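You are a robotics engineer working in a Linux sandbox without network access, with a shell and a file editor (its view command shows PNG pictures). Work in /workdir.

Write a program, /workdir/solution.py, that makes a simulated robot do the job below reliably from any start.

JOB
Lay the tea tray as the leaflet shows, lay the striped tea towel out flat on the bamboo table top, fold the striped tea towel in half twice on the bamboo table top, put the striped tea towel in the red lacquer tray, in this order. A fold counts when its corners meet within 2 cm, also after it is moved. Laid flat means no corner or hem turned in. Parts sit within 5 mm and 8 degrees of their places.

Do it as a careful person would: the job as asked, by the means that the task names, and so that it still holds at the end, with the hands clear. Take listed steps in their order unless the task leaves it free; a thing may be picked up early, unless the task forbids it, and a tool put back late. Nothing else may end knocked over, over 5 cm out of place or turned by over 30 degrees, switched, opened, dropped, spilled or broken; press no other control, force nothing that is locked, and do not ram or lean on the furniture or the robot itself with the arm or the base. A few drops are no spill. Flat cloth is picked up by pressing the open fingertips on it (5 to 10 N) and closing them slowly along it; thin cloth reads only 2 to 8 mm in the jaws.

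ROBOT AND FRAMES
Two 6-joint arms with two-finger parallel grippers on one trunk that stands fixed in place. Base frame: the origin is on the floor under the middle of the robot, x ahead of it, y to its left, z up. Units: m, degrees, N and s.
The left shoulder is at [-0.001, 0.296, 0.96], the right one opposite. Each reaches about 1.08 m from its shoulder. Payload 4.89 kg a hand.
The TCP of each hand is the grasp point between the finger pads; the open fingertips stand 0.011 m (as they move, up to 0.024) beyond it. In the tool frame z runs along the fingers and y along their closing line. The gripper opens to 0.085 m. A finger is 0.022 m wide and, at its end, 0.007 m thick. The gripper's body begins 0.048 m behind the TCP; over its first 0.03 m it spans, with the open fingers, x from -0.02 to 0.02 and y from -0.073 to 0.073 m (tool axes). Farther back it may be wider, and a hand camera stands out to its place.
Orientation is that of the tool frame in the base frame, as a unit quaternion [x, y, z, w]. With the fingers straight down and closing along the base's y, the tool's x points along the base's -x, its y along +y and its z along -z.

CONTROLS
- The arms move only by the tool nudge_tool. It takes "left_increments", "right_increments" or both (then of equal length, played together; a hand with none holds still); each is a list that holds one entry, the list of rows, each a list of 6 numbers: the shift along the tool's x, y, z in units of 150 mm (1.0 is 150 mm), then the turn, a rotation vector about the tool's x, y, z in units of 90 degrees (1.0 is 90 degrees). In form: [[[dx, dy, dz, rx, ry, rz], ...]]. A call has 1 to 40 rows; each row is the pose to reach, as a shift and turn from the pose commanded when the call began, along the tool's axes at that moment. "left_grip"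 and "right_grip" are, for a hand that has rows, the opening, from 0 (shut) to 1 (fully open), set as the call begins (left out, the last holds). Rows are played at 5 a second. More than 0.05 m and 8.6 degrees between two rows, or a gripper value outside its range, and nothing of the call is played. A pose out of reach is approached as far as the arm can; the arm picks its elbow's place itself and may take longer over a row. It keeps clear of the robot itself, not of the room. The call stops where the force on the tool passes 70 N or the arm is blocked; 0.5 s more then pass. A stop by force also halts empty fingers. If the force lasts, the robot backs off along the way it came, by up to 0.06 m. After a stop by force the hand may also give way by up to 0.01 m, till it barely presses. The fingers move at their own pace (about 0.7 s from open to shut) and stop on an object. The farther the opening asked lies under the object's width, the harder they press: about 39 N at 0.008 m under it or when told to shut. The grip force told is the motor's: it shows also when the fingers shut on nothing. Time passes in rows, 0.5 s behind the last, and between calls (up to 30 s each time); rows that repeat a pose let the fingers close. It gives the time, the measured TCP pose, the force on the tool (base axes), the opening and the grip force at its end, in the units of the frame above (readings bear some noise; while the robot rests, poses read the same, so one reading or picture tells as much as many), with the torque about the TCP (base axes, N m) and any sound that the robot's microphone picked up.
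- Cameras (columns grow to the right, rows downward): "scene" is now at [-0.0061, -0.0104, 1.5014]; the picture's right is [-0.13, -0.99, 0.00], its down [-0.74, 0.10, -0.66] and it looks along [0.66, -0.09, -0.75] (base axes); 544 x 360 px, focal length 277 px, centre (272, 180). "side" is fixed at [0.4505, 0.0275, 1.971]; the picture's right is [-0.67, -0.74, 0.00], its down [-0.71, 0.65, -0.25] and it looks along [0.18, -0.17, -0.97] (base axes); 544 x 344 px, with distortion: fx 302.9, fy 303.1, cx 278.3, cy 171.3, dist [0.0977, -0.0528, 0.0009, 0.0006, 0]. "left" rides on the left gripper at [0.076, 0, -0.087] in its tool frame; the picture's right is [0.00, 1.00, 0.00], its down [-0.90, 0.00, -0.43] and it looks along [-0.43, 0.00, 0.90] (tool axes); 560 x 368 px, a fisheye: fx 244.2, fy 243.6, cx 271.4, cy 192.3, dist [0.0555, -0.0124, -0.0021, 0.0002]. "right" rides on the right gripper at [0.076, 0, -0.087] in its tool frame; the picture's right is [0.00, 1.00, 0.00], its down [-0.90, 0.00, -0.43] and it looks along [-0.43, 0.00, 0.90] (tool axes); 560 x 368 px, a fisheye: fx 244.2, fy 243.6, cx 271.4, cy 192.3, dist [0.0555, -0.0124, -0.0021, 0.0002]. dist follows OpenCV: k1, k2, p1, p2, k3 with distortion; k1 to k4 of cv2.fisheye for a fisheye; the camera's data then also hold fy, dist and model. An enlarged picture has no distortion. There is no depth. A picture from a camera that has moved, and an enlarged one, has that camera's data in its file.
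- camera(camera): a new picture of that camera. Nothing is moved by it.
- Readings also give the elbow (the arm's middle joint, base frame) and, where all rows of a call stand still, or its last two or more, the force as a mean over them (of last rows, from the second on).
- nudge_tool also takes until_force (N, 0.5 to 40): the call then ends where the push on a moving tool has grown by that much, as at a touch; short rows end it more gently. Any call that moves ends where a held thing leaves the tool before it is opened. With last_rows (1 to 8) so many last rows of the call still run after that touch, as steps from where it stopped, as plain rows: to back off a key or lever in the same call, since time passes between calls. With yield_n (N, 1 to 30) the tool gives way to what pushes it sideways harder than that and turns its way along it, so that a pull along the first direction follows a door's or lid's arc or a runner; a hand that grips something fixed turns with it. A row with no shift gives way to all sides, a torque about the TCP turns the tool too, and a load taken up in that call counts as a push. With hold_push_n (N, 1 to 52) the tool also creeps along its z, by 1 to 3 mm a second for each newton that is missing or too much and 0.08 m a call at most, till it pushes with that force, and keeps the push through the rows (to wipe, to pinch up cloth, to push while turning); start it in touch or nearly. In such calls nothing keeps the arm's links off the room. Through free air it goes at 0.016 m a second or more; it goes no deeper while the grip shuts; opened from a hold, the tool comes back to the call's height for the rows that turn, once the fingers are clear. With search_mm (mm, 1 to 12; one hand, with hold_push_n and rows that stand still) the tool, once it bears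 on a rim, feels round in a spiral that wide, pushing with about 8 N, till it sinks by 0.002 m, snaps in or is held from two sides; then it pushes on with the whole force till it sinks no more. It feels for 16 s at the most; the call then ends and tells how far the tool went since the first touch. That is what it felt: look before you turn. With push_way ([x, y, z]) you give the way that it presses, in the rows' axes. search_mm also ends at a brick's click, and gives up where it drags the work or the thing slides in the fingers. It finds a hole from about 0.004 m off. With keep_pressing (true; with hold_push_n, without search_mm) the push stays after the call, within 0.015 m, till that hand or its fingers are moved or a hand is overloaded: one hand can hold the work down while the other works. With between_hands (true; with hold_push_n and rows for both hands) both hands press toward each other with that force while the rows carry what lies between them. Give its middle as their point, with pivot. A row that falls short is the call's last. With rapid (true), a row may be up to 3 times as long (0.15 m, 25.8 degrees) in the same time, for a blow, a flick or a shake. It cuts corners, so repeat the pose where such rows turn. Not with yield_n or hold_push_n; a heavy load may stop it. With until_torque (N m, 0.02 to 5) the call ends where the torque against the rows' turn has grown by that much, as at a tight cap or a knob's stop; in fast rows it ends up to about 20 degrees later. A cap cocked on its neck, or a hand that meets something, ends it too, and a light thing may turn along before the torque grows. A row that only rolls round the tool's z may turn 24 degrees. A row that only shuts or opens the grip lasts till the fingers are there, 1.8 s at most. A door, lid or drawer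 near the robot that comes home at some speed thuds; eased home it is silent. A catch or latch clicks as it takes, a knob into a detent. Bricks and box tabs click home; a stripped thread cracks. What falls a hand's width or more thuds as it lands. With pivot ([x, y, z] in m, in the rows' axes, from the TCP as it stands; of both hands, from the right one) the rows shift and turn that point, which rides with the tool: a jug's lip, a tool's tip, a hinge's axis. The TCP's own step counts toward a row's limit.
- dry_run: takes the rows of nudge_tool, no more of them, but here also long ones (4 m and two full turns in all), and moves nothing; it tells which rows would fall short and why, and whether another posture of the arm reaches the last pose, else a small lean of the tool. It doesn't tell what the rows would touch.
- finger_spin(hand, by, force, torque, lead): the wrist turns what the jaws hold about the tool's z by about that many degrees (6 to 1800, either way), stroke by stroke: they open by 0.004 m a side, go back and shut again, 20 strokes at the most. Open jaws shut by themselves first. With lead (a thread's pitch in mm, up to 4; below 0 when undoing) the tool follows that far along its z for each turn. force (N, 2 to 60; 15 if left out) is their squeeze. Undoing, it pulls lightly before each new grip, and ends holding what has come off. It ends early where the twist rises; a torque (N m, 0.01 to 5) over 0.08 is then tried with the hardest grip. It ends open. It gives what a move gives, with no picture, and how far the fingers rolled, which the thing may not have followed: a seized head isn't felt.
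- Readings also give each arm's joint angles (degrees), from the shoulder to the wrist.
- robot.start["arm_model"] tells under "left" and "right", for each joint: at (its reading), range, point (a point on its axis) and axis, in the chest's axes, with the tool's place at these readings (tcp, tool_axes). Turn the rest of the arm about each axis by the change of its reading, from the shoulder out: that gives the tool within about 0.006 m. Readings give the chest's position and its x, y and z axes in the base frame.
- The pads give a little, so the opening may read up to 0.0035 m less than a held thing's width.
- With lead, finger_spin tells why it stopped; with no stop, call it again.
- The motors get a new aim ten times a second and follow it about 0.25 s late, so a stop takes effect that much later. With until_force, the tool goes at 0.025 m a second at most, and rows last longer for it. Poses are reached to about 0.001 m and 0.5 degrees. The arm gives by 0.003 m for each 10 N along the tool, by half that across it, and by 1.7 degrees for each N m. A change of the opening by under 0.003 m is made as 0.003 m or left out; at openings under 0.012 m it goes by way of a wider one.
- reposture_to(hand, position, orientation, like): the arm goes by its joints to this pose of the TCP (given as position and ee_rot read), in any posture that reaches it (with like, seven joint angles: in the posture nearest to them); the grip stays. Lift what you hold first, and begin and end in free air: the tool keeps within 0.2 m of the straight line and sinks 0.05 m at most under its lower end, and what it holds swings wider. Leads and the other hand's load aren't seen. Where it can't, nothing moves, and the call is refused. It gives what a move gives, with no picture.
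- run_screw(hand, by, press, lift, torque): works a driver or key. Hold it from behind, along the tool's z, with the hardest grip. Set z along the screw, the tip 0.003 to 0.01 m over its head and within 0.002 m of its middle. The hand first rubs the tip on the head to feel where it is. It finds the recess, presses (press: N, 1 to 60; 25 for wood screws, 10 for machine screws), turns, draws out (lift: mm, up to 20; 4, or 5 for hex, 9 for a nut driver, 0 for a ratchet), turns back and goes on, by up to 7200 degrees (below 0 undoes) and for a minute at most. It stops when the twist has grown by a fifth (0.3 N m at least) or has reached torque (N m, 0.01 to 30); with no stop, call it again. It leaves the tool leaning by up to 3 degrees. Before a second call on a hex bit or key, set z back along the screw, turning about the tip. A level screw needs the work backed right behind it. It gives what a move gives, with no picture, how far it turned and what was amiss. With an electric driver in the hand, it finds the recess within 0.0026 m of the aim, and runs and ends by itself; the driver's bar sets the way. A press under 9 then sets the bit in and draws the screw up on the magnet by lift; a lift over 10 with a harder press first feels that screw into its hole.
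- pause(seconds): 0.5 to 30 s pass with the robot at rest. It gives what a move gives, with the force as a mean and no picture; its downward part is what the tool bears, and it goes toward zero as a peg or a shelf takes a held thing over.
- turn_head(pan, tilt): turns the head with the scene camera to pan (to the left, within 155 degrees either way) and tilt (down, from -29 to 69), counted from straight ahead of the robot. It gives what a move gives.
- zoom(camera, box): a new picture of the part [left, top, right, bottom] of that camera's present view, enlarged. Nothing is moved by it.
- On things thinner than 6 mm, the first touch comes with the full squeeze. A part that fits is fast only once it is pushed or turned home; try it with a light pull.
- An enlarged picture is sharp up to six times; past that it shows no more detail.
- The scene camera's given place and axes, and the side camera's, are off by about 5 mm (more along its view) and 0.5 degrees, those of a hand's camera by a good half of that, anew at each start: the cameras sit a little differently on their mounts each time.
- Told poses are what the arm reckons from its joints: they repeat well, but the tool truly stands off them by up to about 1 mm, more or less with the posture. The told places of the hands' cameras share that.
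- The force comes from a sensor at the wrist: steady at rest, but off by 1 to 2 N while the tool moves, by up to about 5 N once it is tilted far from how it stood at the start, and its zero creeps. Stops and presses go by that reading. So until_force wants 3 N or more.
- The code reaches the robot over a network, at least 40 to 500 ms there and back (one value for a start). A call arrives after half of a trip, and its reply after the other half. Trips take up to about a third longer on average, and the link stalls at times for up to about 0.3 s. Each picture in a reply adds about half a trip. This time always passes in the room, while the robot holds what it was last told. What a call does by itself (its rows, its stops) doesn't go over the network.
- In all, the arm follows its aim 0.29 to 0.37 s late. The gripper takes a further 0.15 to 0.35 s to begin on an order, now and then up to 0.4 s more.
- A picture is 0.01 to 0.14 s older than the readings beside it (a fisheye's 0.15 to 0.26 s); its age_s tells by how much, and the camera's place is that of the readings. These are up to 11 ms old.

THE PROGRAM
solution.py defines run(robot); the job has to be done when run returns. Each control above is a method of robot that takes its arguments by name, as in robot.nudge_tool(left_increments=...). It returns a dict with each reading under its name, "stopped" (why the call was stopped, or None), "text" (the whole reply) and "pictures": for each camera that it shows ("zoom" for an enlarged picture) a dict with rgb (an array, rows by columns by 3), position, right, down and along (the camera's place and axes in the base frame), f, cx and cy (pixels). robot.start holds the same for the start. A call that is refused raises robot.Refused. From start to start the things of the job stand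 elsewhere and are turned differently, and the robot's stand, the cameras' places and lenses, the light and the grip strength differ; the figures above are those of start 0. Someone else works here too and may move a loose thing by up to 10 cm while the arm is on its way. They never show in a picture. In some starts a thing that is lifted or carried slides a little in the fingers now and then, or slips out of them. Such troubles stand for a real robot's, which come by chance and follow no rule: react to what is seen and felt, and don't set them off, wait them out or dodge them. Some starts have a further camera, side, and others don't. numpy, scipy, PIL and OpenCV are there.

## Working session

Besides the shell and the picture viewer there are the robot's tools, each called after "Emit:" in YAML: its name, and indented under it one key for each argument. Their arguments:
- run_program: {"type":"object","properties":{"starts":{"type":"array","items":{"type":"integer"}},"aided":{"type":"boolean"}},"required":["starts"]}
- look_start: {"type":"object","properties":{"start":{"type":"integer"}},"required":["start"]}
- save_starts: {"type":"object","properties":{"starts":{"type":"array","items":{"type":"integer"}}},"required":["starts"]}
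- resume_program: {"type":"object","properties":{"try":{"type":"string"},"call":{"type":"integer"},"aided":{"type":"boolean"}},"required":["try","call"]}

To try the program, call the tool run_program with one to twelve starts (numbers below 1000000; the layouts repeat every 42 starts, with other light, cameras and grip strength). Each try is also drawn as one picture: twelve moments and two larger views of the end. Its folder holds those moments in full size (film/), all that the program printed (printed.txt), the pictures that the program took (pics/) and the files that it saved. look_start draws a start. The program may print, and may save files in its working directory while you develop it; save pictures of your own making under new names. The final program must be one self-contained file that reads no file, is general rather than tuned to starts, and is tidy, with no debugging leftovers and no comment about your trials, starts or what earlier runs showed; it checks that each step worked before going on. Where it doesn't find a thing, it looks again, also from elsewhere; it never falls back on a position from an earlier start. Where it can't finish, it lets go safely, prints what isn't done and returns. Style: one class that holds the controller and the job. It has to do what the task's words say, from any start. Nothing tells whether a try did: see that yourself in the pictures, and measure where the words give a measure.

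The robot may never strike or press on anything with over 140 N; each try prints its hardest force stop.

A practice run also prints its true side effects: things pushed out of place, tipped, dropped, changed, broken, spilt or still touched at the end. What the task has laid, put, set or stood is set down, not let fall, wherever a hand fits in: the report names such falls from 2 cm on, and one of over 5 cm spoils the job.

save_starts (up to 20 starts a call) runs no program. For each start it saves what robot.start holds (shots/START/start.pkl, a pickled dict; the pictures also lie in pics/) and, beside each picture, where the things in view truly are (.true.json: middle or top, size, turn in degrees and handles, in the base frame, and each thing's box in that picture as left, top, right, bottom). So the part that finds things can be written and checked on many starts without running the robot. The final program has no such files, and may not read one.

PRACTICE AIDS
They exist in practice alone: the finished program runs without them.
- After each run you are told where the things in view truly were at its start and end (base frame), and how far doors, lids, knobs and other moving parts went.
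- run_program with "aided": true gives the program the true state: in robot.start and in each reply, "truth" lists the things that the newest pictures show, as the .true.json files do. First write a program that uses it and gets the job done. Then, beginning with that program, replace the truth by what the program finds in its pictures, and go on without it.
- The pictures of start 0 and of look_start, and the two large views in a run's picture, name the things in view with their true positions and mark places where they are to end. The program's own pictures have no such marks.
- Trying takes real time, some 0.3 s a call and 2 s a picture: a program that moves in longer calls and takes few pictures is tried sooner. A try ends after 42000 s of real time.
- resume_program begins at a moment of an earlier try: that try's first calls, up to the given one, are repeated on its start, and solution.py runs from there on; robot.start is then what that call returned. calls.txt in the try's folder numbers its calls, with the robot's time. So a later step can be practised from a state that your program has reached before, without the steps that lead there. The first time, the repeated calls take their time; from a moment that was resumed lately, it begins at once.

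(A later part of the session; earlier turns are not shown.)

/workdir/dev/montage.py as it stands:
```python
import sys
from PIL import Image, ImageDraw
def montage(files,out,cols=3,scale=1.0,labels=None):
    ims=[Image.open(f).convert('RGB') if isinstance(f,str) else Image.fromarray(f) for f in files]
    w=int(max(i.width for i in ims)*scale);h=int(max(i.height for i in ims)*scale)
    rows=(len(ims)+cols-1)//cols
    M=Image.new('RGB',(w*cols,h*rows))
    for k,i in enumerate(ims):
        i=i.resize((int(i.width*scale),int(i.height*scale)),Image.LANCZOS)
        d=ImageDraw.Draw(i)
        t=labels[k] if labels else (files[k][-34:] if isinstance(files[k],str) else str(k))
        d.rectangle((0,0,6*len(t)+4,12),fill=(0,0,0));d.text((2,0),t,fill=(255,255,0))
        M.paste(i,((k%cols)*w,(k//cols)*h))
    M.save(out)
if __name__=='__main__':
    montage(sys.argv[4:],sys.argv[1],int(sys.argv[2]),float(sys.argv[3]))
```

View /workdir/view/m.jpg

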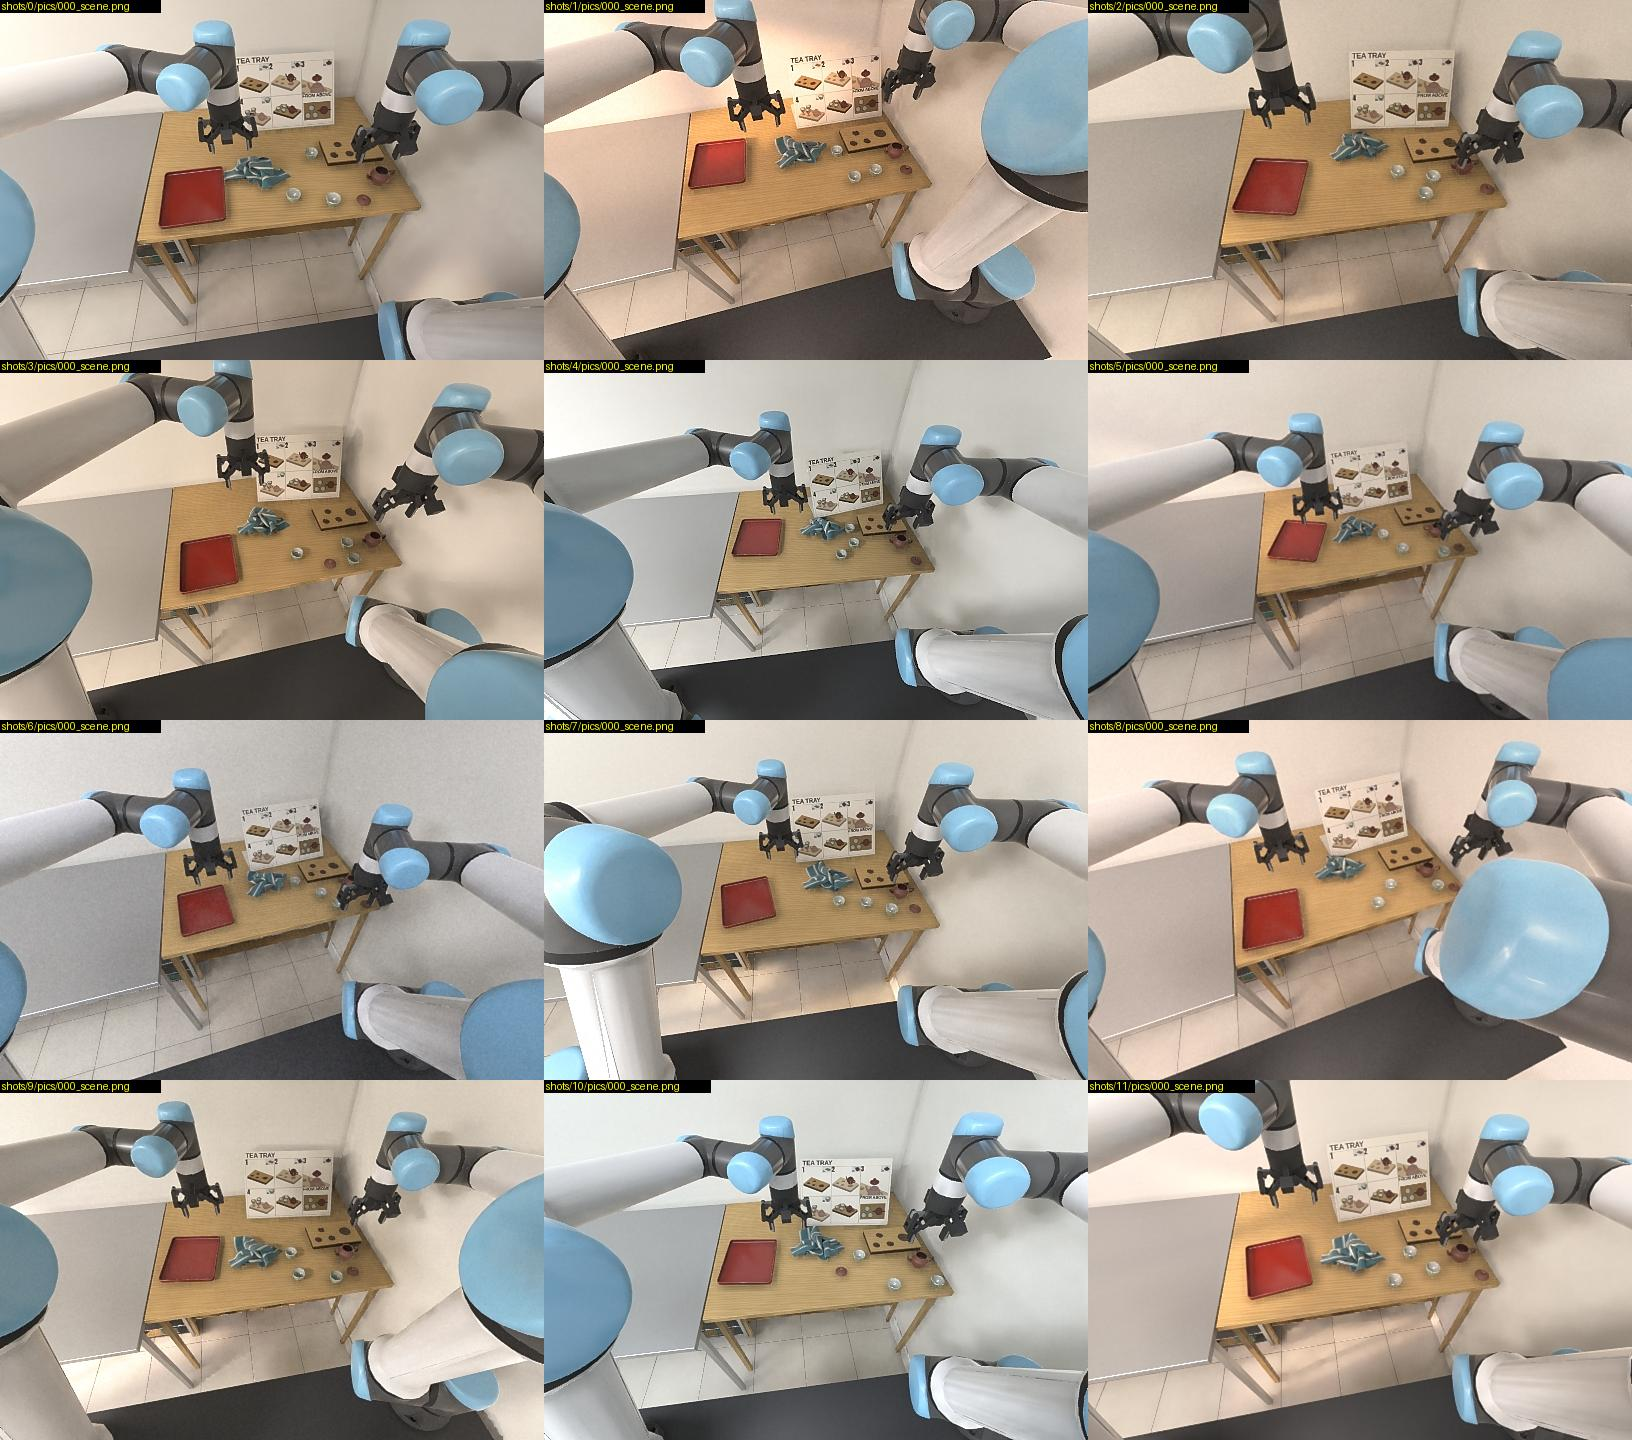

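```bash
cd /workdir; python3 -c "
import json,glob,pickle
for i in range(32):
    T={}
    for f in glob.glob(f'shots/{i}/pics/*.true.json'):
        for t in json.load(open(f))['things']:
            T[t['name']]=t
    s=pickle.load(open(f'shots/{i}/start.pkl','rb'))
    g=lambda n:(T[n].get('centre',T[n].get('top'))[:2],T[n].get('yaw')) if n in T else None
    print(i,g('bamboo table top'),g('tea tray'),g('clay teapot'),g('red lacquer tray'),g('leaflet'),s['left_position'],s['right_position'],s['pictures']['scene']['position'].round(2),s['pictures']['scene']['f'],s['pictures']['left']['f'],s['pictures']['left'].get('model'))
"
cat > solution.py <<'E'
import numpy as np, pickle
def run(robot):
    print([a for a in dir(robot) if not a.startswith('__')])
    r=robot.zoom(camera='scene',box=[255,45,370,135])
    print(r['text']); print({k:(v if k!='rgb' else v.shape) for k,v in r['pictures']['zoom'].items()})
    r=robot.zoom(camera='scene',box=[310,125,410,200])
    r=robot.camera(camera='scene')
    print(r['text'], r.keys())
    r=robot.nudge_tool(left_increments=[[[0,0,-0.1,0,0,0]]])
    print(r['text'], r.keys(), r['pictures'].keys())
    r=robot.zoom(camera='right',box=[140,80,420,300])
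    print(r['text']); print({k:(v if k!='rgb' else v.shape) for k,v in r['pictures']['zoom'].items()})
    r=robot.dry_run(left_increments=[[[0,0,-0.1,0,0,0],[-4,0,0,0,0,0]]])
    print(r)
E
```

```text
0 ([0.834, -0.12], -90.0) None ([0.616, -0.486], -85.0) ([0.635, 0.181], -89.0) None [0.5598, 0.0246, 1.017] [0.4509, -0.3332, 1.0368] [-0.01 -0.01  1.5 ] 277.4 244.2 fisheye
1 ([0.784, -0.12], -90.0) ([0.734, -0.435], -90.0) ([0.612, -0.509], -91.0) ([0.742, 0.211], -95.0) None [0.5601, 0.0069, 1.047] [0.5607, -0.4248, 1.0673] [-0.01 -0.02  1.5 ] 244.8 244.2 fisheye
2 ([0.784, -0.12], -90.0) ([0.734, -0.435], -90.0) ([0.604, -0.494], -87.0) ([0.639, 0.199], -103.0) None [0.5543, 0.0796, 1.0763] [0.4109, -0.3813, 1.0068] [-0.01 -0.01  1.5 ] 271.2 244.2 fisheye
3 None None ([0.504, -0.56], -89.0) ([0.545, 0.129], -88.0) None [0.5578, -0.0523, 1.0908] [0.359, -0.43, 1.0721] [-0.01 -0.02  1.5 ] 224.8 244.2 fisheye
4 ([0.784, -0.12], -90.0) ([0.734, -0.435], -90.0) ([0.586, -0.478], -97.0) ([0.718, 0.2], -95.0) None [0.5596, 0.0285, 1.0362] [0.4414, -0.3444, 1.0297] [-0.01 -0.01  1.5 ] 203.3 244.2 fisheye
5 ([0.884, -0.22], -90.0) None ([0.679, -0.547], 61.0) ([0.781, 0.077], -109.0) None [0.5599, -0.0261, 1.0328] [0.3866, -0.4056, 1.044] [-0.   -0.02  1.51] 233.3 244.2 fisheye
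6 ([0.884, -0.22], -90.0) None ([0.687, -0.609], 62.0) ([0.725, 0.075], -86.0) None [0.5609, -0.0001, 1.0402] [0.3883, -0.4046, 0.9874] [-0.01 -0.02  1.5 ] 231.1 244.2 fisheye
7 ([0.784, -0.12], -90.0) ([0.734, -0.435], -90.0) ([0.611, -0.482], -93.0) ([0.665, 0.193], -81.0) None [0.6465, 0.0137, 0.9895] [0.4354, -0.3529, 1.0368] [-0.01 -0.01  1.5 ] 225.9 244.2 fisheye
8 ([0.784, -0.22], -90.0) None ([0.593, -0.569], -103.0) ([0.585, 0.105], -95.0) None [0.5603, -0.0052, 1.0075] [0.3723, -0.5152, 1.0286] [-0.01 -0.03  1.5 ] 237.7 244.2 fisheye
9 ([0.784, -0.12], -90.0) ([0.734, -0.435], -90.0) ([0.602, -0.446], -84.0) ([0.696, 0.198], -98.0) None [0.6261, 0.0949, 1.0277] [0.5094, -0.4167, 1.0186] [-0.01 -0.01  1.5 ] 235.6 244.2 fisheye
10 ([0.784, -0.12], -90.0) ([0.734, -0.435], -90.0) ([0.588, -0.506], -95.0) ([0.689, 0.199], -96.0) None [0.5603, 0.0141, 1.0287] [0.428, -0.3613, 1.0601] [-0.01 -0.01  1.5 ] 239.1 244.2 fisheye
11 ([0.784, -0.12], -90.0) ([0.734, -0.435], -90.0) ([0.568, -0.492], -92.0) ([0.645, 0.167], -83.0) None [0.5585, 0.0462, 1.0808] [0.4295, -0.3605, 1.0004] [-0.01 -0.01  1.5 ] 268.2 244.2 fisheye
12 ([0.784, -0.12], -90.0) ([0.734, -0.435], -90.0) ([0.595, -0.522], -85.0) ([0.649, 0.164], -88.0) None [0.5592, 0.0402, 1.0631] [0.414, -0.4402, 1.0154] [-0.01 -0.01  1.5 ] 218.6 244.2 fisheye
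13 ([0.734, -0.17], -90.0) ([0.684, -0.485], -90.0) ([0.546, -0.538], -94.0) ([0.619, 0.125], -114.0) None [0.5593, -0.0386, 1.0631] [0.4755, -0.5092, 1.0588] [-0.01 -0.02  1.5 ] 265.5 244.2 fisheye
14 ([0.834, -0.17], -90.0) ([0.784, -0.485], -90.0) ([0.64, -0.559], -88.0) ([0.759, 0.112], -93.0) None [0.6428, 0.0681, 1.0166] [0.5441, -0.4947, 1.0091] [-0.01 -0.02  1.5 ] 271.7 244.2 fisheye
15 ([0.784, -0.12], -90.0) ([0.734, -0.435], -90.0) ([0.6, -0.49], -90.0) ([0.617, 0.18], -109.0) None [0.56, 0.0147, 1.0267] [0.4758, -0.3998, 1.0454] [-0.01 -0.01  1.5 ] 277.6 244.2 fisheye
16 ([0.784, -0.12], -90.0) ([0.734, -0.435], -90.0) ([0.594, -0.468], -88.0) ([0.66, 0.197], -88.0) None [0.6417, 0.0804, 0.9855] [0.3994, -0.3937, 1.0305] [-0.01 -0.01  1.5 ] 227.6 244.2 fisheye
17 ([0.884, -0.17], -90.0) ([0.834, -0.485], -90.0) ([0.679, -0.556], -101.0) ([0.793, 0.146], -102.0) None [0.626, -0.0058, 0.9883] [0.5308, -0.4206, 0.9928] [-0.01 -0.02  1.5 ] 251.5 244.2 fisheye
18 ([0.784, -0.17], -90.0) ([0.734, -0.485], -90.0) ([0.608, -0.544], -95.0) ([0.626, 0.116], -81.0) None [0.472, -0.0468, 0.9956] [0.4662, -0.4776, 1.0475] [-0.01 -0.02  1.5 ] 236.8 244.2 fisheye
19 ([0.834, -0.17], -90.0) ([0.784, -0.485], -90.0) ([0.632, -0.494], -88.0) ([0.64, 0.129], -89.0) None [0.6625, 0.0688, 1.0112] [0.4724, -0.4887, 1.0443] [-0.01 -0.02  1.5 ] 263.5 244.2 fisheye
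20 ([0.834, -0.17], -90.0) None ([0.634, -0.532], -67.0) ([0.641, 0.124], -98.0) None [0.5595, 0.025, 1.0842] [0.4251, -0.3651, 0.9998] [-0.01 -0.02  1.5 ] 264.8 244.2 fisheye
21 ([0.684, -0.22], -90.0) ([0.634, -0.535], -90.0) ([0.506, -0.584], -85.0) ([0.555, 0.069], -98.0) ([0.843, -0.333], -84.0) [0.5546, -0.0811, 1.0048] [0.3923, -0.4597, 1.0466] [-0.02 -0.03  1.49] 225.1 244.2 fisheye
22 ([0.784, -0.12], -90.0) ([0.734, -0.435], -90.0) ([0.596, -0.502], -88.0) ([0.731, 0.19], -104.0) None [0.5513, 0.103, 0.9833] [0.425, -0.3658, 1.0568] [-0.01 -0.01  1.5 ] 213.3 244.2 fisheye
23 ([0.834, -0.17], -90.0) None ([0.646, -0.538], -79.0) ([0.733, 0.145], -91.0) None [0.5607, -0.0073, 1.0315] [0.3726, -0.418, 1.0716] [-0.01 -0.02  1.5 ] 249.6 244.2 fisheye
24 ([0.734, -0.12], -90.0) ([0.684, -0.435], -90.0) ([0.55, -0.48], -93.0) ([0.529, 0.182], -87.0) None [0.5605, -0.0156, 1.0148] [0.4486, -0.4469, 1.0886] [-0.01 -0.02  1.49] 215.0 244.2 fisheye
25 ([0.784, -0.12], -90.0) None ([0.596, -0.448], -88.0) ([0.656, 0.184], -107.0) None [0.5553, 0.0746, 1.0502] [0.3929, -0.4004, 1.0651] [-0.01 -0.01  1.5 ] 276.5 244.2 fisheye
26 ([0.884, -0.17], -90.0) None ([0.673, -0.514], -75.0) ([0.723, 0.145], -100.0) None [0.5587, 0.0447, 1.0328] [0.4247, -0.366, 1.0061] [-0.01 -0.02  1.5 ] 214.4 244.2 fisheye
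27 ([0.784, -0.22], -90.0) None ([0.587, -0.589], -121.0) ([0.666, 0.101], -99.0) None [0.5604, 0.0034, 1.0324] [0.4428, -0.4587, 1.0883] [-0.02 -0.03  1.5 ] 230.9 244.2 fisheye
28 ([0.834, -0.17], -90.0) None ([0.658, -0.525], -83.0) ([0.656, 0.153], -94.0) None [0.5609, 0.0004, 1.0856] [0.4099, -0.3824, 1.0197] [-0.01 -0.02  1.5 ] 205.6 244.2 fisheye
29 ([0.734, -0.17], -90.0) ([0.684, -0.485], -90.0) ([0.514, -0.483], -85.0) ([0.671, 0.155], -96.0) None [0.5605, -0.0089, 1.0882] [0.409, -0.4708, 0.9858] [-0.01 -0.02  1.49] 209.3 244.2 fisheye
30 ([0.784, -0.12], -90.0) None ([0.591, -0.499], -91.0) ([0.622, 0.188], -72.0) None [0.5585, 0.0441, 1.0492] [0.4354, -0.353, 1.0905] [-0.01 -0.01  1.5 ] 233.4 244.2 fisheye
31 ([0.884, -0.17], -90.0) None ([0.705, -0.525], -81.0) None None [0.5599, 0.0246, 1.0903] [0.3711, -0.4202, 0.9983] [-0.01 -0.02  1.5 ] 216.1 244.2 fisheye
```

Emit:
run_program:
  starts: [2]
  aided: true

```text
start 2: the program ran to its end; ended at 1 s after 6 calls; force stops 0; side effects: none; picture: runs/003_start2/film.png
truly, at the start (base frame, m): clay teapot middle [0.604, -0.494, 0.767], turned -87.0 degrees; teapot lid middle [0.499, -0.543, 0.754], turned -34.0 degrees; small tea cup middle [0.503, -0.316, 0.756], turned -95.0 degrees; small tea cup middle [0.572, -0.367, 0.756], turned -180.0 degrees; small tea cup middle [0.616, -0.247, 0.756], turned -159.0 degrees; striped tea towel middle [0.78, -0.132, 0.759], its own corners [[0.768, -0.012, 0.741], [0.74, -0.129, 0.742], [0.78, -0.25, 0.741], [0.836, -0.078, 0.76]], 22% lying open; bamboo table top top [0.784, -0.12, 0.74], turned -90.0 degrees; towel tray top [0.639, 0.199, 0.744], turned -103.0 degrees; red lacquer tray middle [0.639, 0.199, 0.749], turned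 -103.0 degrees; tea tray middle [0.734, -0.435, 0.751], turned -90.0 degrees
truly, at the end (base frame, m): clay teapot middle [0.604, -0.494, 0.767], turned -87.0 degrees; teapot lid middle [0.499, -0.543, 0.754], turned -34.0 degrees; small tea cup middle [0.503, -0.316, 0.756], turned -95.0 degrees; small tea cup middle [0.572, -0.367, 0.756], turned -180.0 degrees; small tea cup middle [0.616, -0.247, 0.756], turned -159.0 degrees; striped tea towel middle [0.78, -0.132, 0.759], its own corners [[0.768, -0.012, 0.741], [0.74, -0.129, 0.742], [0.78, -0.25, 0.741], [0.836, -0.078, 0.76]], 22% lying open; bamboo table top top [0.784, -0.12, 0.74], turned -90.0 degrees; towel tray top [0.639, 0.199, 0.744], turned -103.0 degrees; red lacquer tray middle [0.639, 0.199, 0.749], turned -103.0 degrees; tea tray middle [0.734, -0.435, 0.751], turned -90.0 degrees
'right_ee_rot', 'right_force', 'right_wrist_torque', 'right_gripper_width', 'right_gripper_force', 'right_joint angles', 'right_elbow', "left joints allow a turn about the tool's z of", 'chest position', 'chest axes', 'head pan, tilt', 'truth', 'pictures']) dict_keys([])
1.68 times; it has an f, cx and cy of its own
{'position': array([ 0.3348, -0.3804,  1.0933]), 'right': array([ 6.e-04,  1.e+00, -8.e-04]), 'down': array([ 9.018e-01, -2.000e-04,  4.321e-01]), 'along': array([ 0.4321, -0.001 , -0.9018]), 'f': 410.9, 'cx': 258.6, 'cy': 285.2, 'age_s': 0.22, 'rgb': (560, 560, 3)}
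{'stopped': None, 'text': 'left hand would fall short: row 2 (row 2: joint 3 at its end (1 is at the shoulder); short by 0.333 m and 0.0 degrees; no clear posture reaches the last pose from here)', 'left hand would fall short': 'row 2 (row 2: joint 3 at its end (1 is at the shoulder); short by 0.333 m and 0.0 degrees; no clear posture reaches the last pose from here)', 'truth': [{'name': 'clay teapot', 'centre': [0.604, -0.494, 0.767], 'size': [0.12, 0.066, 0.055], 'yaw': -87.0, 'tilt': 0, 'foot_top_z': [0.74, 0.795]}, {'name': 'teapot lid', 'centre': [0.499, -0.543, 0.754], 'size': [0.049, 0.049, 0.028], 'yaw': -34.0, 'tilt': 0, 'foot_top_z': [0.74, 0.768]}, {'name': 'small tea cup', 'centre': [0.503, -0.316, 0.756], 'size': [0.05, 0.049, 0.033], 'yaw': -95.0, 'tilt': 0, 'foot_top_z': [0.74, 0.773]}, {'name': 'small tea cup', 'centre': [0.572, -0.367, 0.756], 'size': [0.05, 0.049, 0.033], 'yaw': -180.0, 'tilt': 0, 'foot_top_z': [0.74, 0.773]}, {'name': 'small tea cup', 'centre': [0.616, -0.247, 0.756], 'size': [0.05, 0.049, 0.033], 'yaw': -159.0, 'tilt': 0, 'foot_top_z': [0.74, 0.773]}, {'name': 'striped tea towel', 'centre': [0.78, -0.132, 0.759], 'corners': [[0.767, -0.256, 0.745], [0.802, -0.235, 0.741], [0.865, -0.07, 0.743], [0.719, -0.032, 0.753]], 'top_z': 0.812, 'own_corners': [[0.768, -0.012, 0.741], [0.74, -0.129, 0.742], [0.78, -0.25, 0.741], [0.836, -0.078, 0.76]], 'lies_open': 0.22}, {'name': 'bamboo table top', 'top': [0.784, -0.12, 0.74], 'size': [0.93, 0.69], 'yaw': -90.0}, {'name': 'towel tray', 'top': [0.639, 0.199, 0.744], 'size': [0.207, 0.237], 'yaw': -103.0}, {'name': 'red lacquer tray', 'centre': [0.639, 0.199, 0.749], 'size': [0.215, 0.245, 0.018], 'yaw': -103.0, 'tilt': 0, 'foot_top_z': [0.74, 0.758]}, {'name': 'tea tray', 'centre': [0.734, -0.435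, 0.751], 'size': [0.225, 0.14, 0.023], 'yaw': -90.0, 'tilt': 0, 'foot_top_z': [0.74, 0.763]}], 'pictures': {}}
```

```bash
cd /workdir; ls -R runs/003_start2; cut -c1-700 runs/003_start2/printed.txt; cat runs/003_start2/calls.txt
```

```text
runs/003_start2:
calls.txt
film
film.png
pics
printed.txt
solution.py

runs/003_start2/film:
00_0s.png
01_0s.png
02_0s.png
03_0s.png
04_0s.png
05_0s.png
06_0s.png
07_0s.png
08_0s.png
09_1s.png
10_1s.png
11_1s.png

runs/003_start2/pics:
000_left.json
000_left.png
000_right.json
000_right.png
000_scene.json
000_scene.png
000_side.json
000_side.png
001_zoom.json
001_zoom.png
002_zoom.json
002_zoom.png
003_scene.json
003_scene.png
005_zoom.json
005_zoom.png
['Refused', '_answer', '_n', 'start']
4.00 times; it has an f, cx and cy of its own
{'position': array([-0.0078, -0.0129,  1.4994]), 'right': array([-0.1632, -0.9866,  0.    ]), 'down': array([-0.7561,  0.125 , -0.6424]), 'along': array([ 0.6338, -0.1048, -0.7663]), 'f': 1084.9, 'cx': 110.0, 'cy': 540.0, 'age_s': 0.037, 'rgb': (360, 544, 3)}
taken dict_keys(['stopped', 'text', 'taken', 'truth', 'pictures'])
time_s: 1.1
left_position: [0.5542, 0.0796, 1.091]
left_ee_rot: [0.001, 1.0, 0.0, -0.001]
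left_force: [-0.3, 0.2, -0.6]
left_wrist_torque: [-0.04, -0.06, -0.02]
left_gripper_width: 0.0853
left_gripper_force: 0.1
left_joint angles: [21.7, 13.0, 0.0, 83.0, 95.9, 90.0, 21.6]
left_elbow: [0.146, 0.3783, 1.3742]
right_position: [0.4109, -0.3813, 1.0068]
right_ee_rot: [0.0, 1.0, 0.0, 0.001]
right_force: [-0.1, 0.0, -0.3]
right_wrist_torque: [0.01, -0.01, 0.0]
right_gripper_width: 0.0853
right_gripper_force: 0.1
right_joint angles: [-16.0, -20.7, 0.0, 126.9, 106.2, 90.0, -16.0]
right_elbow: [-0.0832, -0.372, 1.357]
left joints allow a turn about the tool's z of: [190.0, -150.0]
chest position: [-0.0, 0.0001, 0.9598]
chest axes: [[1.0, 0.0, 0.0], [0.0, 1.0, 0.0], [0.0, 0.0, 1.0]]
head pan, tilt: [-9.4, 50.0] dict_keys(['stopped', 'text', 'time_s', 'left_position', 'left_ee_rot', 'left_force', 'left_wrist_torque', 'left_gripper_width', 'left_gripper_force', 'left_joint angles', 'left_elbow', 'right_position', 'right_ee_rot', 'right_force', 'right_wrist_torque', 'right_gripper_width', 'right_gripper_force', 'right_joint angles', 'right_elbow', "left joints allow a turn about the tool's z of", 'chest position', 'chest axes', 'head pan, tilt', 'truth', 'pictures']) dict_keys([])
1.68 times; it has an f, cx and cy of its own
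{'position': array([ 0.3348, -0.3804,  1.0933]), 'right': array([ 6.e-04,  1.e+00, -8.e-04]), 'down': array([ 9.018e-01, -2.000e-04,  4.321e-01]), 'along': array([ 0.4321, -0.001 , -0.9018]), 'f': 410.9, 'cx': 258.6, 'cy': 285.2, 'age_s': 0.22, 'rgb': (560, 560, 3)}
{'stopped': None, 'text': 'left hand would fall short: row 2 (row 2: joint 3 at its end (1 is at the shoulder); short by 0.333 m and 0.0 degrees; no clear posture reaches the last pose from here)', 'left hand would fall short': 'row 2 (row 2: joint 3 at its end (1 is at the shoulder); short by 0.333 m and 0.0 degrees; no clear posture reaches the last pose from here)', 'truth': [{'name': 'clay teapot', 'centre': [0.604, -0.494, 0.767], 'size': [0.12, 0.066, 0.055], 'yaw': -87.0, 'tilt': 0, 'foot_top_z': [0.74, 0.795]}, {'name': 'teapot lid', 'centre': [0.499, -0.543, 0.754], 'size': [0.049, 0.049, 0.028], 'yaw': -34.0, 'tilt': 0, 'foot_top_z': [0.74, 0.768]}, {'name': 'small tea cup', 'centr
1 0.1 s zoom
2 0.2 s zoom
3 0.2 s camera
4 1.1 s nudge_tool
5 1.2 s zoom
6 1.3 s dry_run
```

```bash
cd /workdir; python3 dev/montage.py view/m.png 2 1.5 runs/003_start2/pics/00{1,2,5}_zoom.png runs/003_start2/film/11_1s.png
```

```text
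(no output)
```

View /workdir/view/m.png

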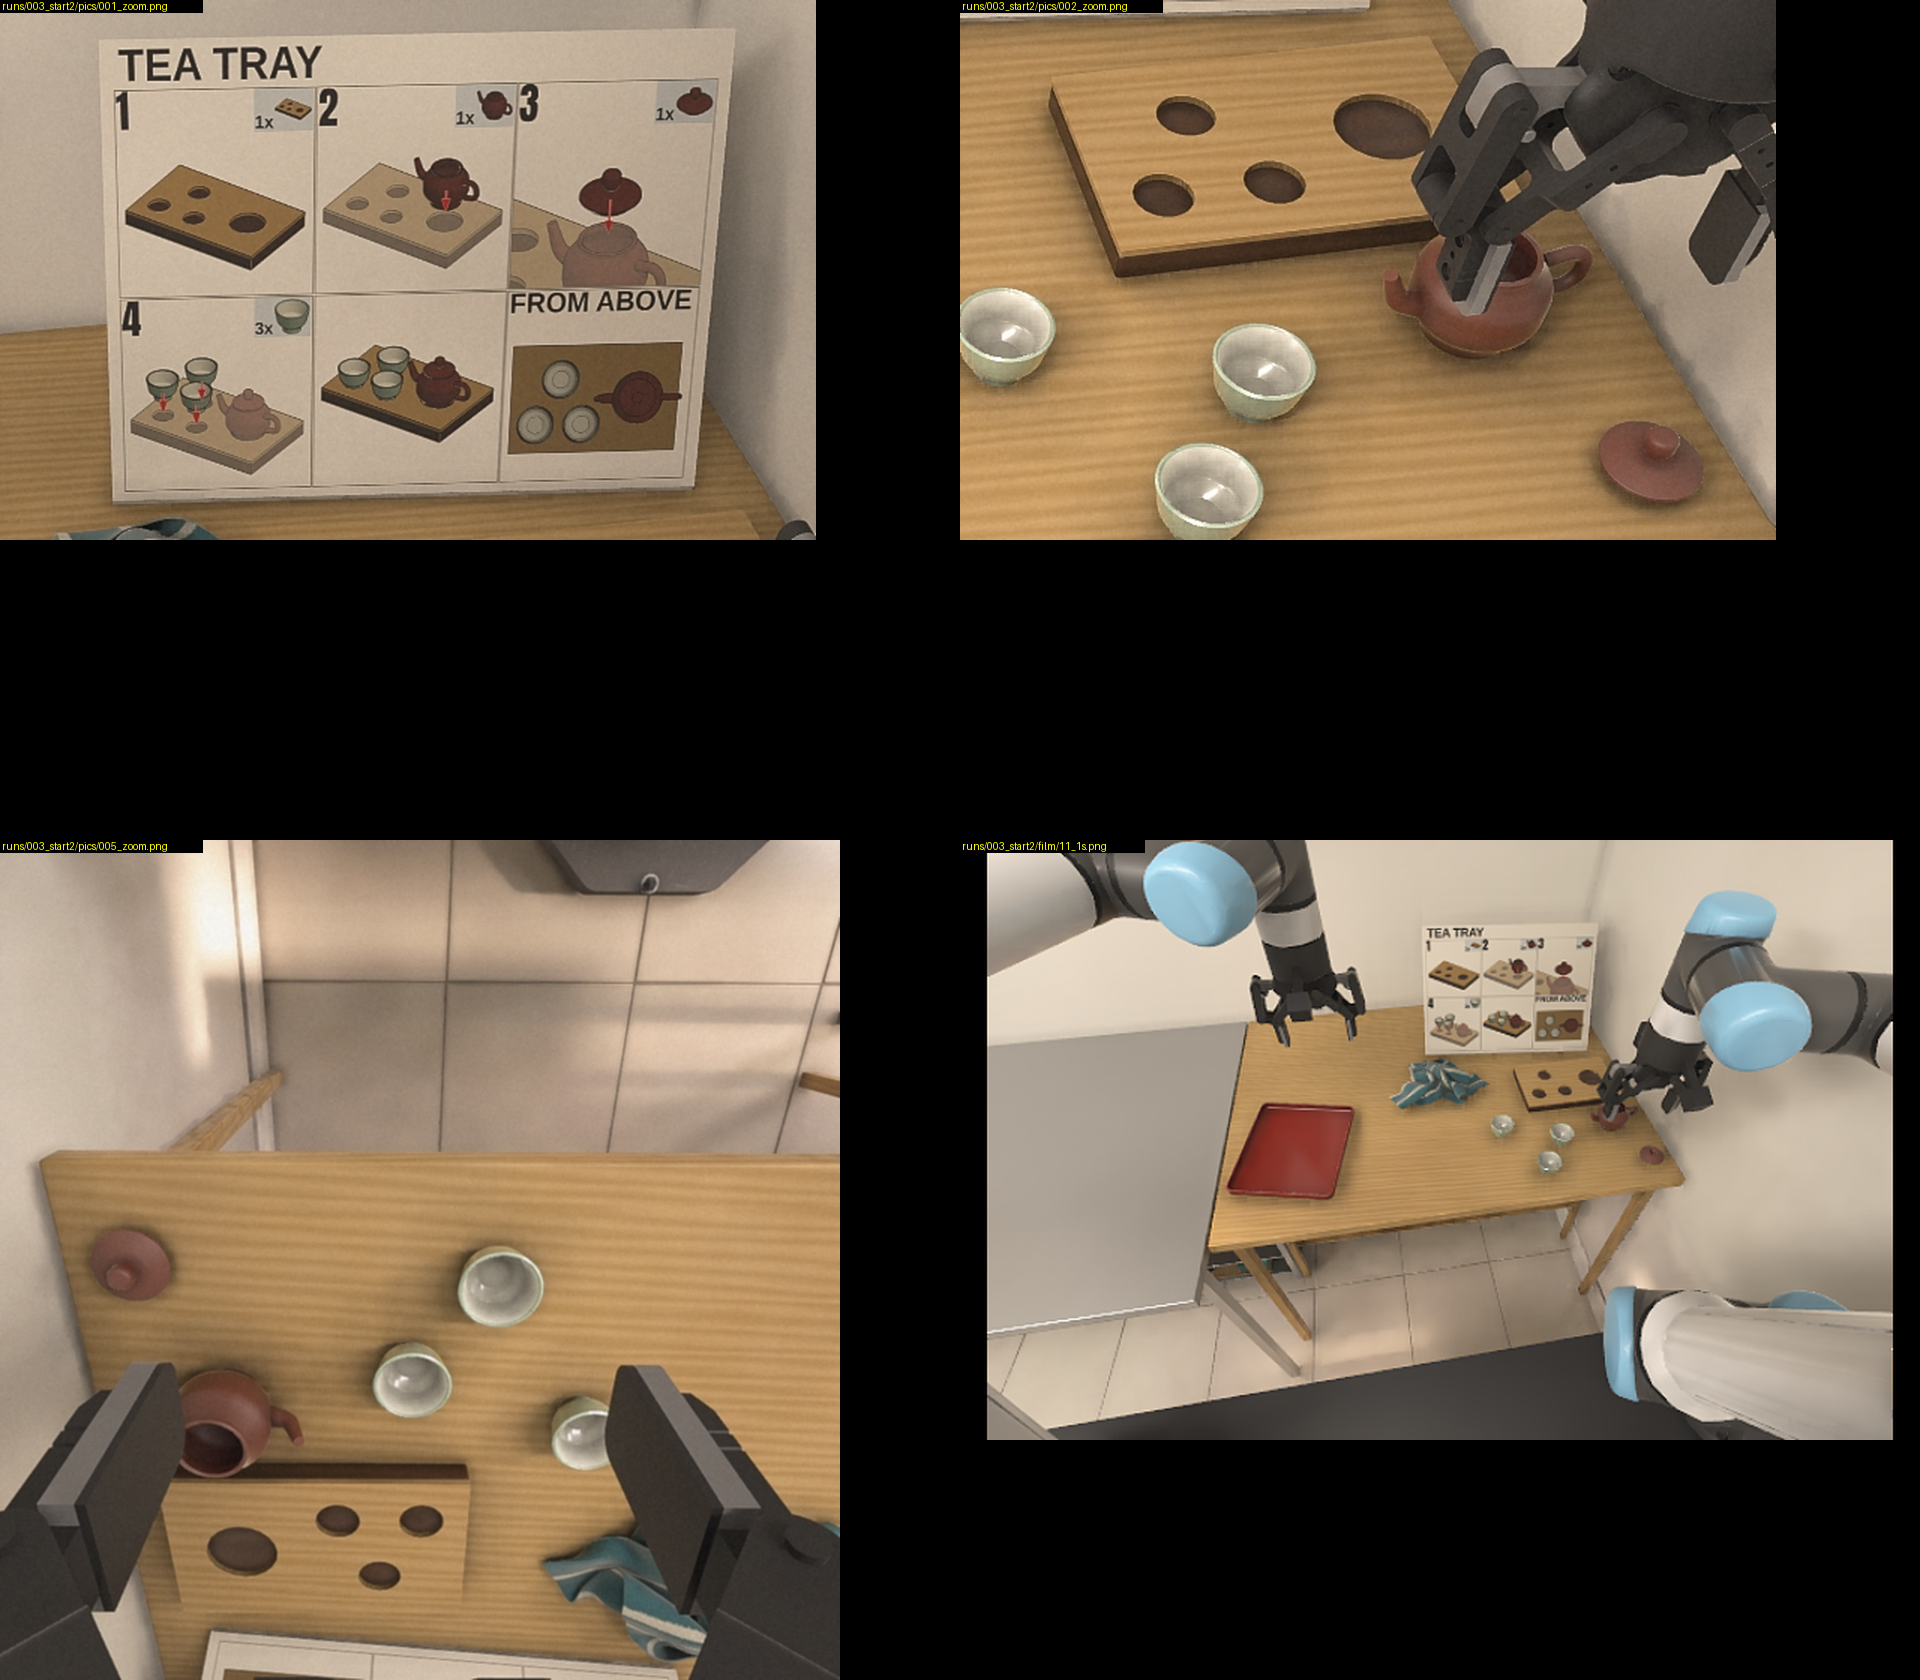

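```bash
cd /workdir
cat > dev/base.py <<'E'
import time, pickle
import numpy as np
import cv2
from scipy.spatial.transform import Rotation as Rot

DOWN = np.diag([-1.0, 1.0, -1.0])
def rot(axis, deg):
    a = np.asarray(axis, float)
    return Rot.from_rotvec(a / np.linalg.norm(a) * np.radians(deg)).as_matrix()
X, Y, Z = np.eye(3)
def down(yaw=0.0): return rot(Z, yaw) @ DOWN
def V(*a): return np.array(a, float)
np.set_printoptions(precision=4, suppress=True, linewidth=200)

class Base:
    def __init__(s, robot):
        s.robot = robot; s.now = dict(robot.start); s.t0=time.time()
    def call(s, name, **kw):
        r = getattr(s.robot, name)(**kw)
        if 'left_position' in r: s.now = dict(r)
        if 'truth' in r: s.truth = r['truth']
        if r.get('stopped'): print('  stopped:', r['stopped'])
        return r
    def pose(s, h):
        return np.array(s.now[h+'_position']), Rot.from_quat(s.now[h+'_ee_rot']).as_matrix()
    def show(s, h, tag=''):
        n=s.now
        print(f"[{n['time_s']:.1f}|{time.time()-s.t0:.0f}] {tag} {h} p={n[h+'_position']} F={n[h+'_force']} w={n[h+'_gripper_width']} gf={n[h+'_gripper_force']}")
    def move(s, speed=0.2, turn=40.0, grip=None, hold=0, **kw):
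        paths = {h: kw.pop(h) for h in ('left', 'right') if h in kw}
        paths = {h: (p if isinstance(p, list) else [p]) for h, p in paths.items()}
        cur = {h: s.pose(h) for h in paths}
        rows = {h: [] for h in paths}
        for k in range(len(next(iter(paths.values())))):
            n = 1; seg = {}
            for h in paths:
                p, R = paths[h][k]
                p = cur[h][0] if p is None else np.asarray(p, float); R = cur[h][1] if R is None else R
                rv = Rot.from_matrix(R @ cur[h][1].T).as_rotvec()
                n = max(n, int(np.ceil(np.linalg.norm(p-cur[h][0])/(speed/5))), int(np.ceil(np.degrees(np.linalg.norm(rv))/(turn/5))))
                seg[h] = (p, R, rv)
            for h in paths:
                p, R, rv = seg[h]
                for i in range(1, n+1):
                    rows[h].append((cur[h][0]+(p-cur[h][0])*i/n, Rot.from_rotvec(rv*i/n).as_matrix() @ cur[h][1]))
                cur[h] = (p, R)
        for h in rows: rows[h] += [rows[h][-1]]*hold
        return s.play(rows, grip, **kw)
    def play(s, rows, grip=None, **kw):
        N = len(next(iter(rows.values())))
        for a in range(0, N, 40):
            args = dict(kw)
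            for h in rows:
                p0, R0 = s.pose(h)
                args[h+'_increments'] = [[[*map(float, R0.T@(p-p0)/0.15), *map(float, Rot.from_matrix(R0.T@R).as_rotvec()/(np.pi/2))] for p, R in rows[h][a:a+40]]]
                g = grip.get(h) if isinstance(grip, dict) else grip
                if g is not None: args[h+'_grip'] = float(np.clip(g/0.085, 0, 1))
            r = s.call('nudge_tool', **args)
            if r['stopped']: break
        return r
    def go(s, h, p=None, R=None, **kw): return s.move(**{h: (p, R)}, **kw)
    def grip(s, h, w, **kw): return s.go(h, grip=w, **kw)
    def pic(s, cam): return s.call('camera', camera=cam)['pictures'][cam]
    def zoom(s, cam, box): return s.call('zoom', camera=cam, box=[int(b) for b in box])['pictures']['zoom']
    def thing(s, name): return [t for t in s.truth if t['name'] == name]
    def zoom_at(s, p, half, cam='scene'):
        c = s.scene
        d = np.asarray(p)-c['position']; z = d@c['along']
        u = c['cx']+c['f']*(d@c['right'])/z; v = c['cy']+c['f']*(d@c['down'])/z
        r = c['f']*half/z
        return s.zoom(cam, [max(0,u-1.5*r), max(0,v-r), min(544,u+1.5*r), min(360,v+r)])
E
cat > dev/e1.py <<'E'
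def run(robot):
    s=Base(robot); s.scene=s.pic('scene')
    t=s.thing('striped tea towel')[0]; c=np.array(t['centre'])
    s.move(left=(V(c[0]-0.05,c[1],0.98),rot(Y,25)@down(0)),right=(V(.4,-.38,1.05),None)); s.show('left')
    s.pic('left'); s.zoom('left',[170,60,370,260]); s.zoom_at(c,0.15)
    k=np.array(t['own_corners'][0])
    d=c-k; d[2]=0; d/=np.linalg.norm(d)
    g=k+d*0.02
    s.go('left',V(g[0],g[1],0.82),down(90-180),grip=0.05); s.show('left')
    s.pic('left')
    s.go('left',V(g[0],g[1],0.775))
    s.go('left',V(g[0],g[1],0.74),until_force=5,speed=0.025); s.show('left','touch')
    s.pic('left')
    r=s.go('left',grip=0.0,hold=8,hold_push_n=7); s.show('left','closed'); print(r['text'])
    s.pic('left')
    s.go('left',V(g[0],g[1],0.9)); s.show('left','lift')
    s.pic('left')
    s.go('left',V(.66,-.1,1.25)); s.show('left','lift')
    s.pic('scene'); print(s.thing('striped tea towel'))
    s.zoom_at(V(.66,-.1,1.0),0.3)
    s.go('right',V(.5,-.35,1.0),rot(Z,60)@rot(Y,-65)@DOWN); s.show('right')
    s.pic('right'); s.zoom('right',[120,20,420,320]); print(s.thing('striped tea towel'))
E
cat dev/base.py dev/e1.py > solution.py
```

```text
(no output)
```

Emit:
run_program:
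  starts: [2]
  aided: true

```text
start 2: the program ran to its end; ended at 19 s after 20 calls; force stops 0; side effects: tea towel is still touched; picture: runs/004_start2/film.png
truly, at the start (base frame, m): clay teapot middle [0.604, -0.494, 0.767], turned -87.0 degrees; teapot lid middle [0.499, -0.543, 0.754], turned -34.0 degrees; small tea cup middle [0.503, -0.316, 0.756], turned -95.0 degrees; small tea cup middle [0.572, -0.367, 0.756], turned -180.0 degrees; small tea cup middle [0.616, -0.247, 0.756], turned -159.0 degrees; striped tea towel middle [0.78, -0.132, 0.759], its own corners [[0.768, -0.012, 0.741], [0.74, -0.129, 0.742], [0.78, -0.25, 0.741], [0.836, -0.078, 0.76]], 22% lying open; bamboo table top top [0.784, -0.12, 0.74], turned -90.0 degrees; towel tray top [0.639, 0.199, 0.744], turned -103.0 degrees; red lacquer tray middle [0.639, 0.199, 0.749], turned -103.0 degrees; tea tray middle [0.734, -0.435, 0.751], turned -90.0 degrees
truly, at the end (base frame, m): clay teapot middle [0.604, -0.494, 0.767], turned -87.0 degrees; teapot lid middle [0.499, -0.543, 0.754], turned -34.0 degrees; small tea cup middle [0.503, -0.316, 0.756], turned -95.0 degrees; small tea cup middle [0.572, -0.367, 0.756], turned -180.0 degrees; small tea cup middle [0.616, -0.247, 0.756], turned -159.0 degrees; striped tea towel middle [0.686, -0.109, 0.932], its own corners [[0.69, -0.066, 1.141], [0.682, -0.084, 0.825], [0.65, -0.129, 0.741], [0.739, -0.079, 0.898]], 10% lying open; bamboo table top top [0.784, -0.12, 0.74], turned -90.0 degrees; towel tray top [0.639, 0.199, 0.744], turned -103.0 degrees; tea tray middle [0.734, -0.435, 0.751], turned -90.0 degrees
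[2.4|4]  left p=[0.6874, -0.0809, 1.0031] F=[-0.4, 1.0, -0.3] w=0.0853 gf=0.1
[5.7|11]  left p=[0.7706, -0.0308, 0.8205] F=[0.2, 0.2, 0.4] w=0.0504 gf=0.1
  stopped: stopped in row 5 (left hand): the force on the tool changed by as much as was asked; the commanded pose now lies on the row's line, as far along as the tool got
[8.4|25] touch left p=[0.7699, -0.032, 0.7632] F=[-1.0, -0.2, 2.0] w=0.0504 gf=0.6
[11.5|44] closed left p=[0.7698, -0.0323, 0.7661] F=[-1.0, -0.9, 6.1] w=0.0024 gf=35.0
time_s: 11.5
left_position: [0.7698, -0.0323, 0.7661]
left_ee_rot: [0.707, 0.708, 0.001, 0.002]
left_force: [-1.0, -0.9, 6.1]
left_mean force: [-1.13, 0.06, 6.73]
left_wrist_torque: [-0.09, 0.12, 0.0]
left_gripper_width: 0.0024
left_gripper_force: 35.0
left_joint angles: [23.3, 61.0, 0.0, 52.8, 114.0, 89.9, -66.5]
left_elbow: [0.399, 0.266, 1.1661]
right_position: [0.4011, -0.3801, 1.0448]
right_ee_rot: [0.0, 1.0, 0.0, 0.001]
right_force: [-0.1, -0.4, -1.2]
right_mean force: [0.15, -0.61, -0.73]
right_wrist_torque: [0.07, -0.01, -0.01]
right_gripper_width: 0.0853
right_gripper_force: 0.0
right_joint angles: [-16.3, -23.7, 0.0, 122.9, 99.3, 90.0, -16.3]
right_elbow: [-0.1019, -0.3651, 1.3491]
left joints allow a turn about the tool's z of: [100.0, -240.0]
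chest position: [-0.0002, 0.0001, 0.9598]
chest axes: [[1.0, 0.0, 0.0002], [0.0, 1.0, 0.0], [-0.0002, 0.0, 1.0]]
head pan, tilt: [-9.4, 50.0]
[13.1|56] lift left p=[0.77, -0.0324, 0.8968] F=[-0.2, 0.1, 0.1] w=0.002 gf=34.4
[15.4|72] lift left p=[0.6891, -0.0809, 1.1517] F=[-0.1, -0.3, -0.1] w=0.002 gf=35.3
[{'name': 'striped tea towel', 'centre': [0.691, -0.11, 0.934], 'corners': [[0.627, -0.181, 0.848], [0.641, -0.193, 0.845], [0.756, -0.102, 0.798], [0.698, -0.029, 0.827]], 'top_z': 1.145, 'own_corners': [[0.69, -0.066, 1.141], [0.661, -0.051, 0.83], [0.666, -0.156, 0.741], [0.75, -0.067, 0.902]], 'lies_open': 0.11}]
  stopped: stopped in row 10 (right hand): the arm was blocked (forearm on something outside); the commanded pose is now the measured one
[18.9|91]  right p=[0.472, -0.3456, 1.0126] F=[-0.5, 0.1, -1.1] w=0.0853 gf=0.1
[{'name': 'striped tea towel', 'centre': [0.686, -0.109, 0.932], 'corners': [[0.598, -0.102, 0.804], [0.604, -0.133, 0.833], [0.733, -0.154, 0.799], [0.739, -0.079, 0.898]], 'top_z': 1.144, 'own_corners': [[0.69, -0.066, 1.141], [0.682, -0.084, 0.825], [0.65, -0.129, 0.741], [0.739, -0.079, 0.898]], 'lies_open': 0.1}]
```

```bash
cd /workdir; ls runs/004_start2/pics/*.png; python3 dev/montage.py view/m.jpg 3 1 $(ls runs/004_start2/pics/*.png | grep -v 000_)
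```

```text
runs/004_start2/pics/000_left.png
runs/004_start2/pics/000_right.png
runs/004_start2/pics/000_scene.png
runs/004_start2/pics/000_side.png
runs/004_start2/pics/001_scene.png
runs/004_start2/pics/003_left.png
runs/004_start2/pics/004_zoom.png
runs/004_start2/pics/005_zoom.png
runs/004_start2/pics/008_left.png
runs/004_start2/pics/011_left.png
runs/004_start2/pics/014_left.png
runs/004_start2/pics/016_left.png
runs/004_start2/pics/018_scene.png
runs/004_start2/pics/019_zoom.png
runs/004_start2/pics/021_right.png
runs/004_start2/pics/022_zoom.png
```

View /workdir/view/m.jpg

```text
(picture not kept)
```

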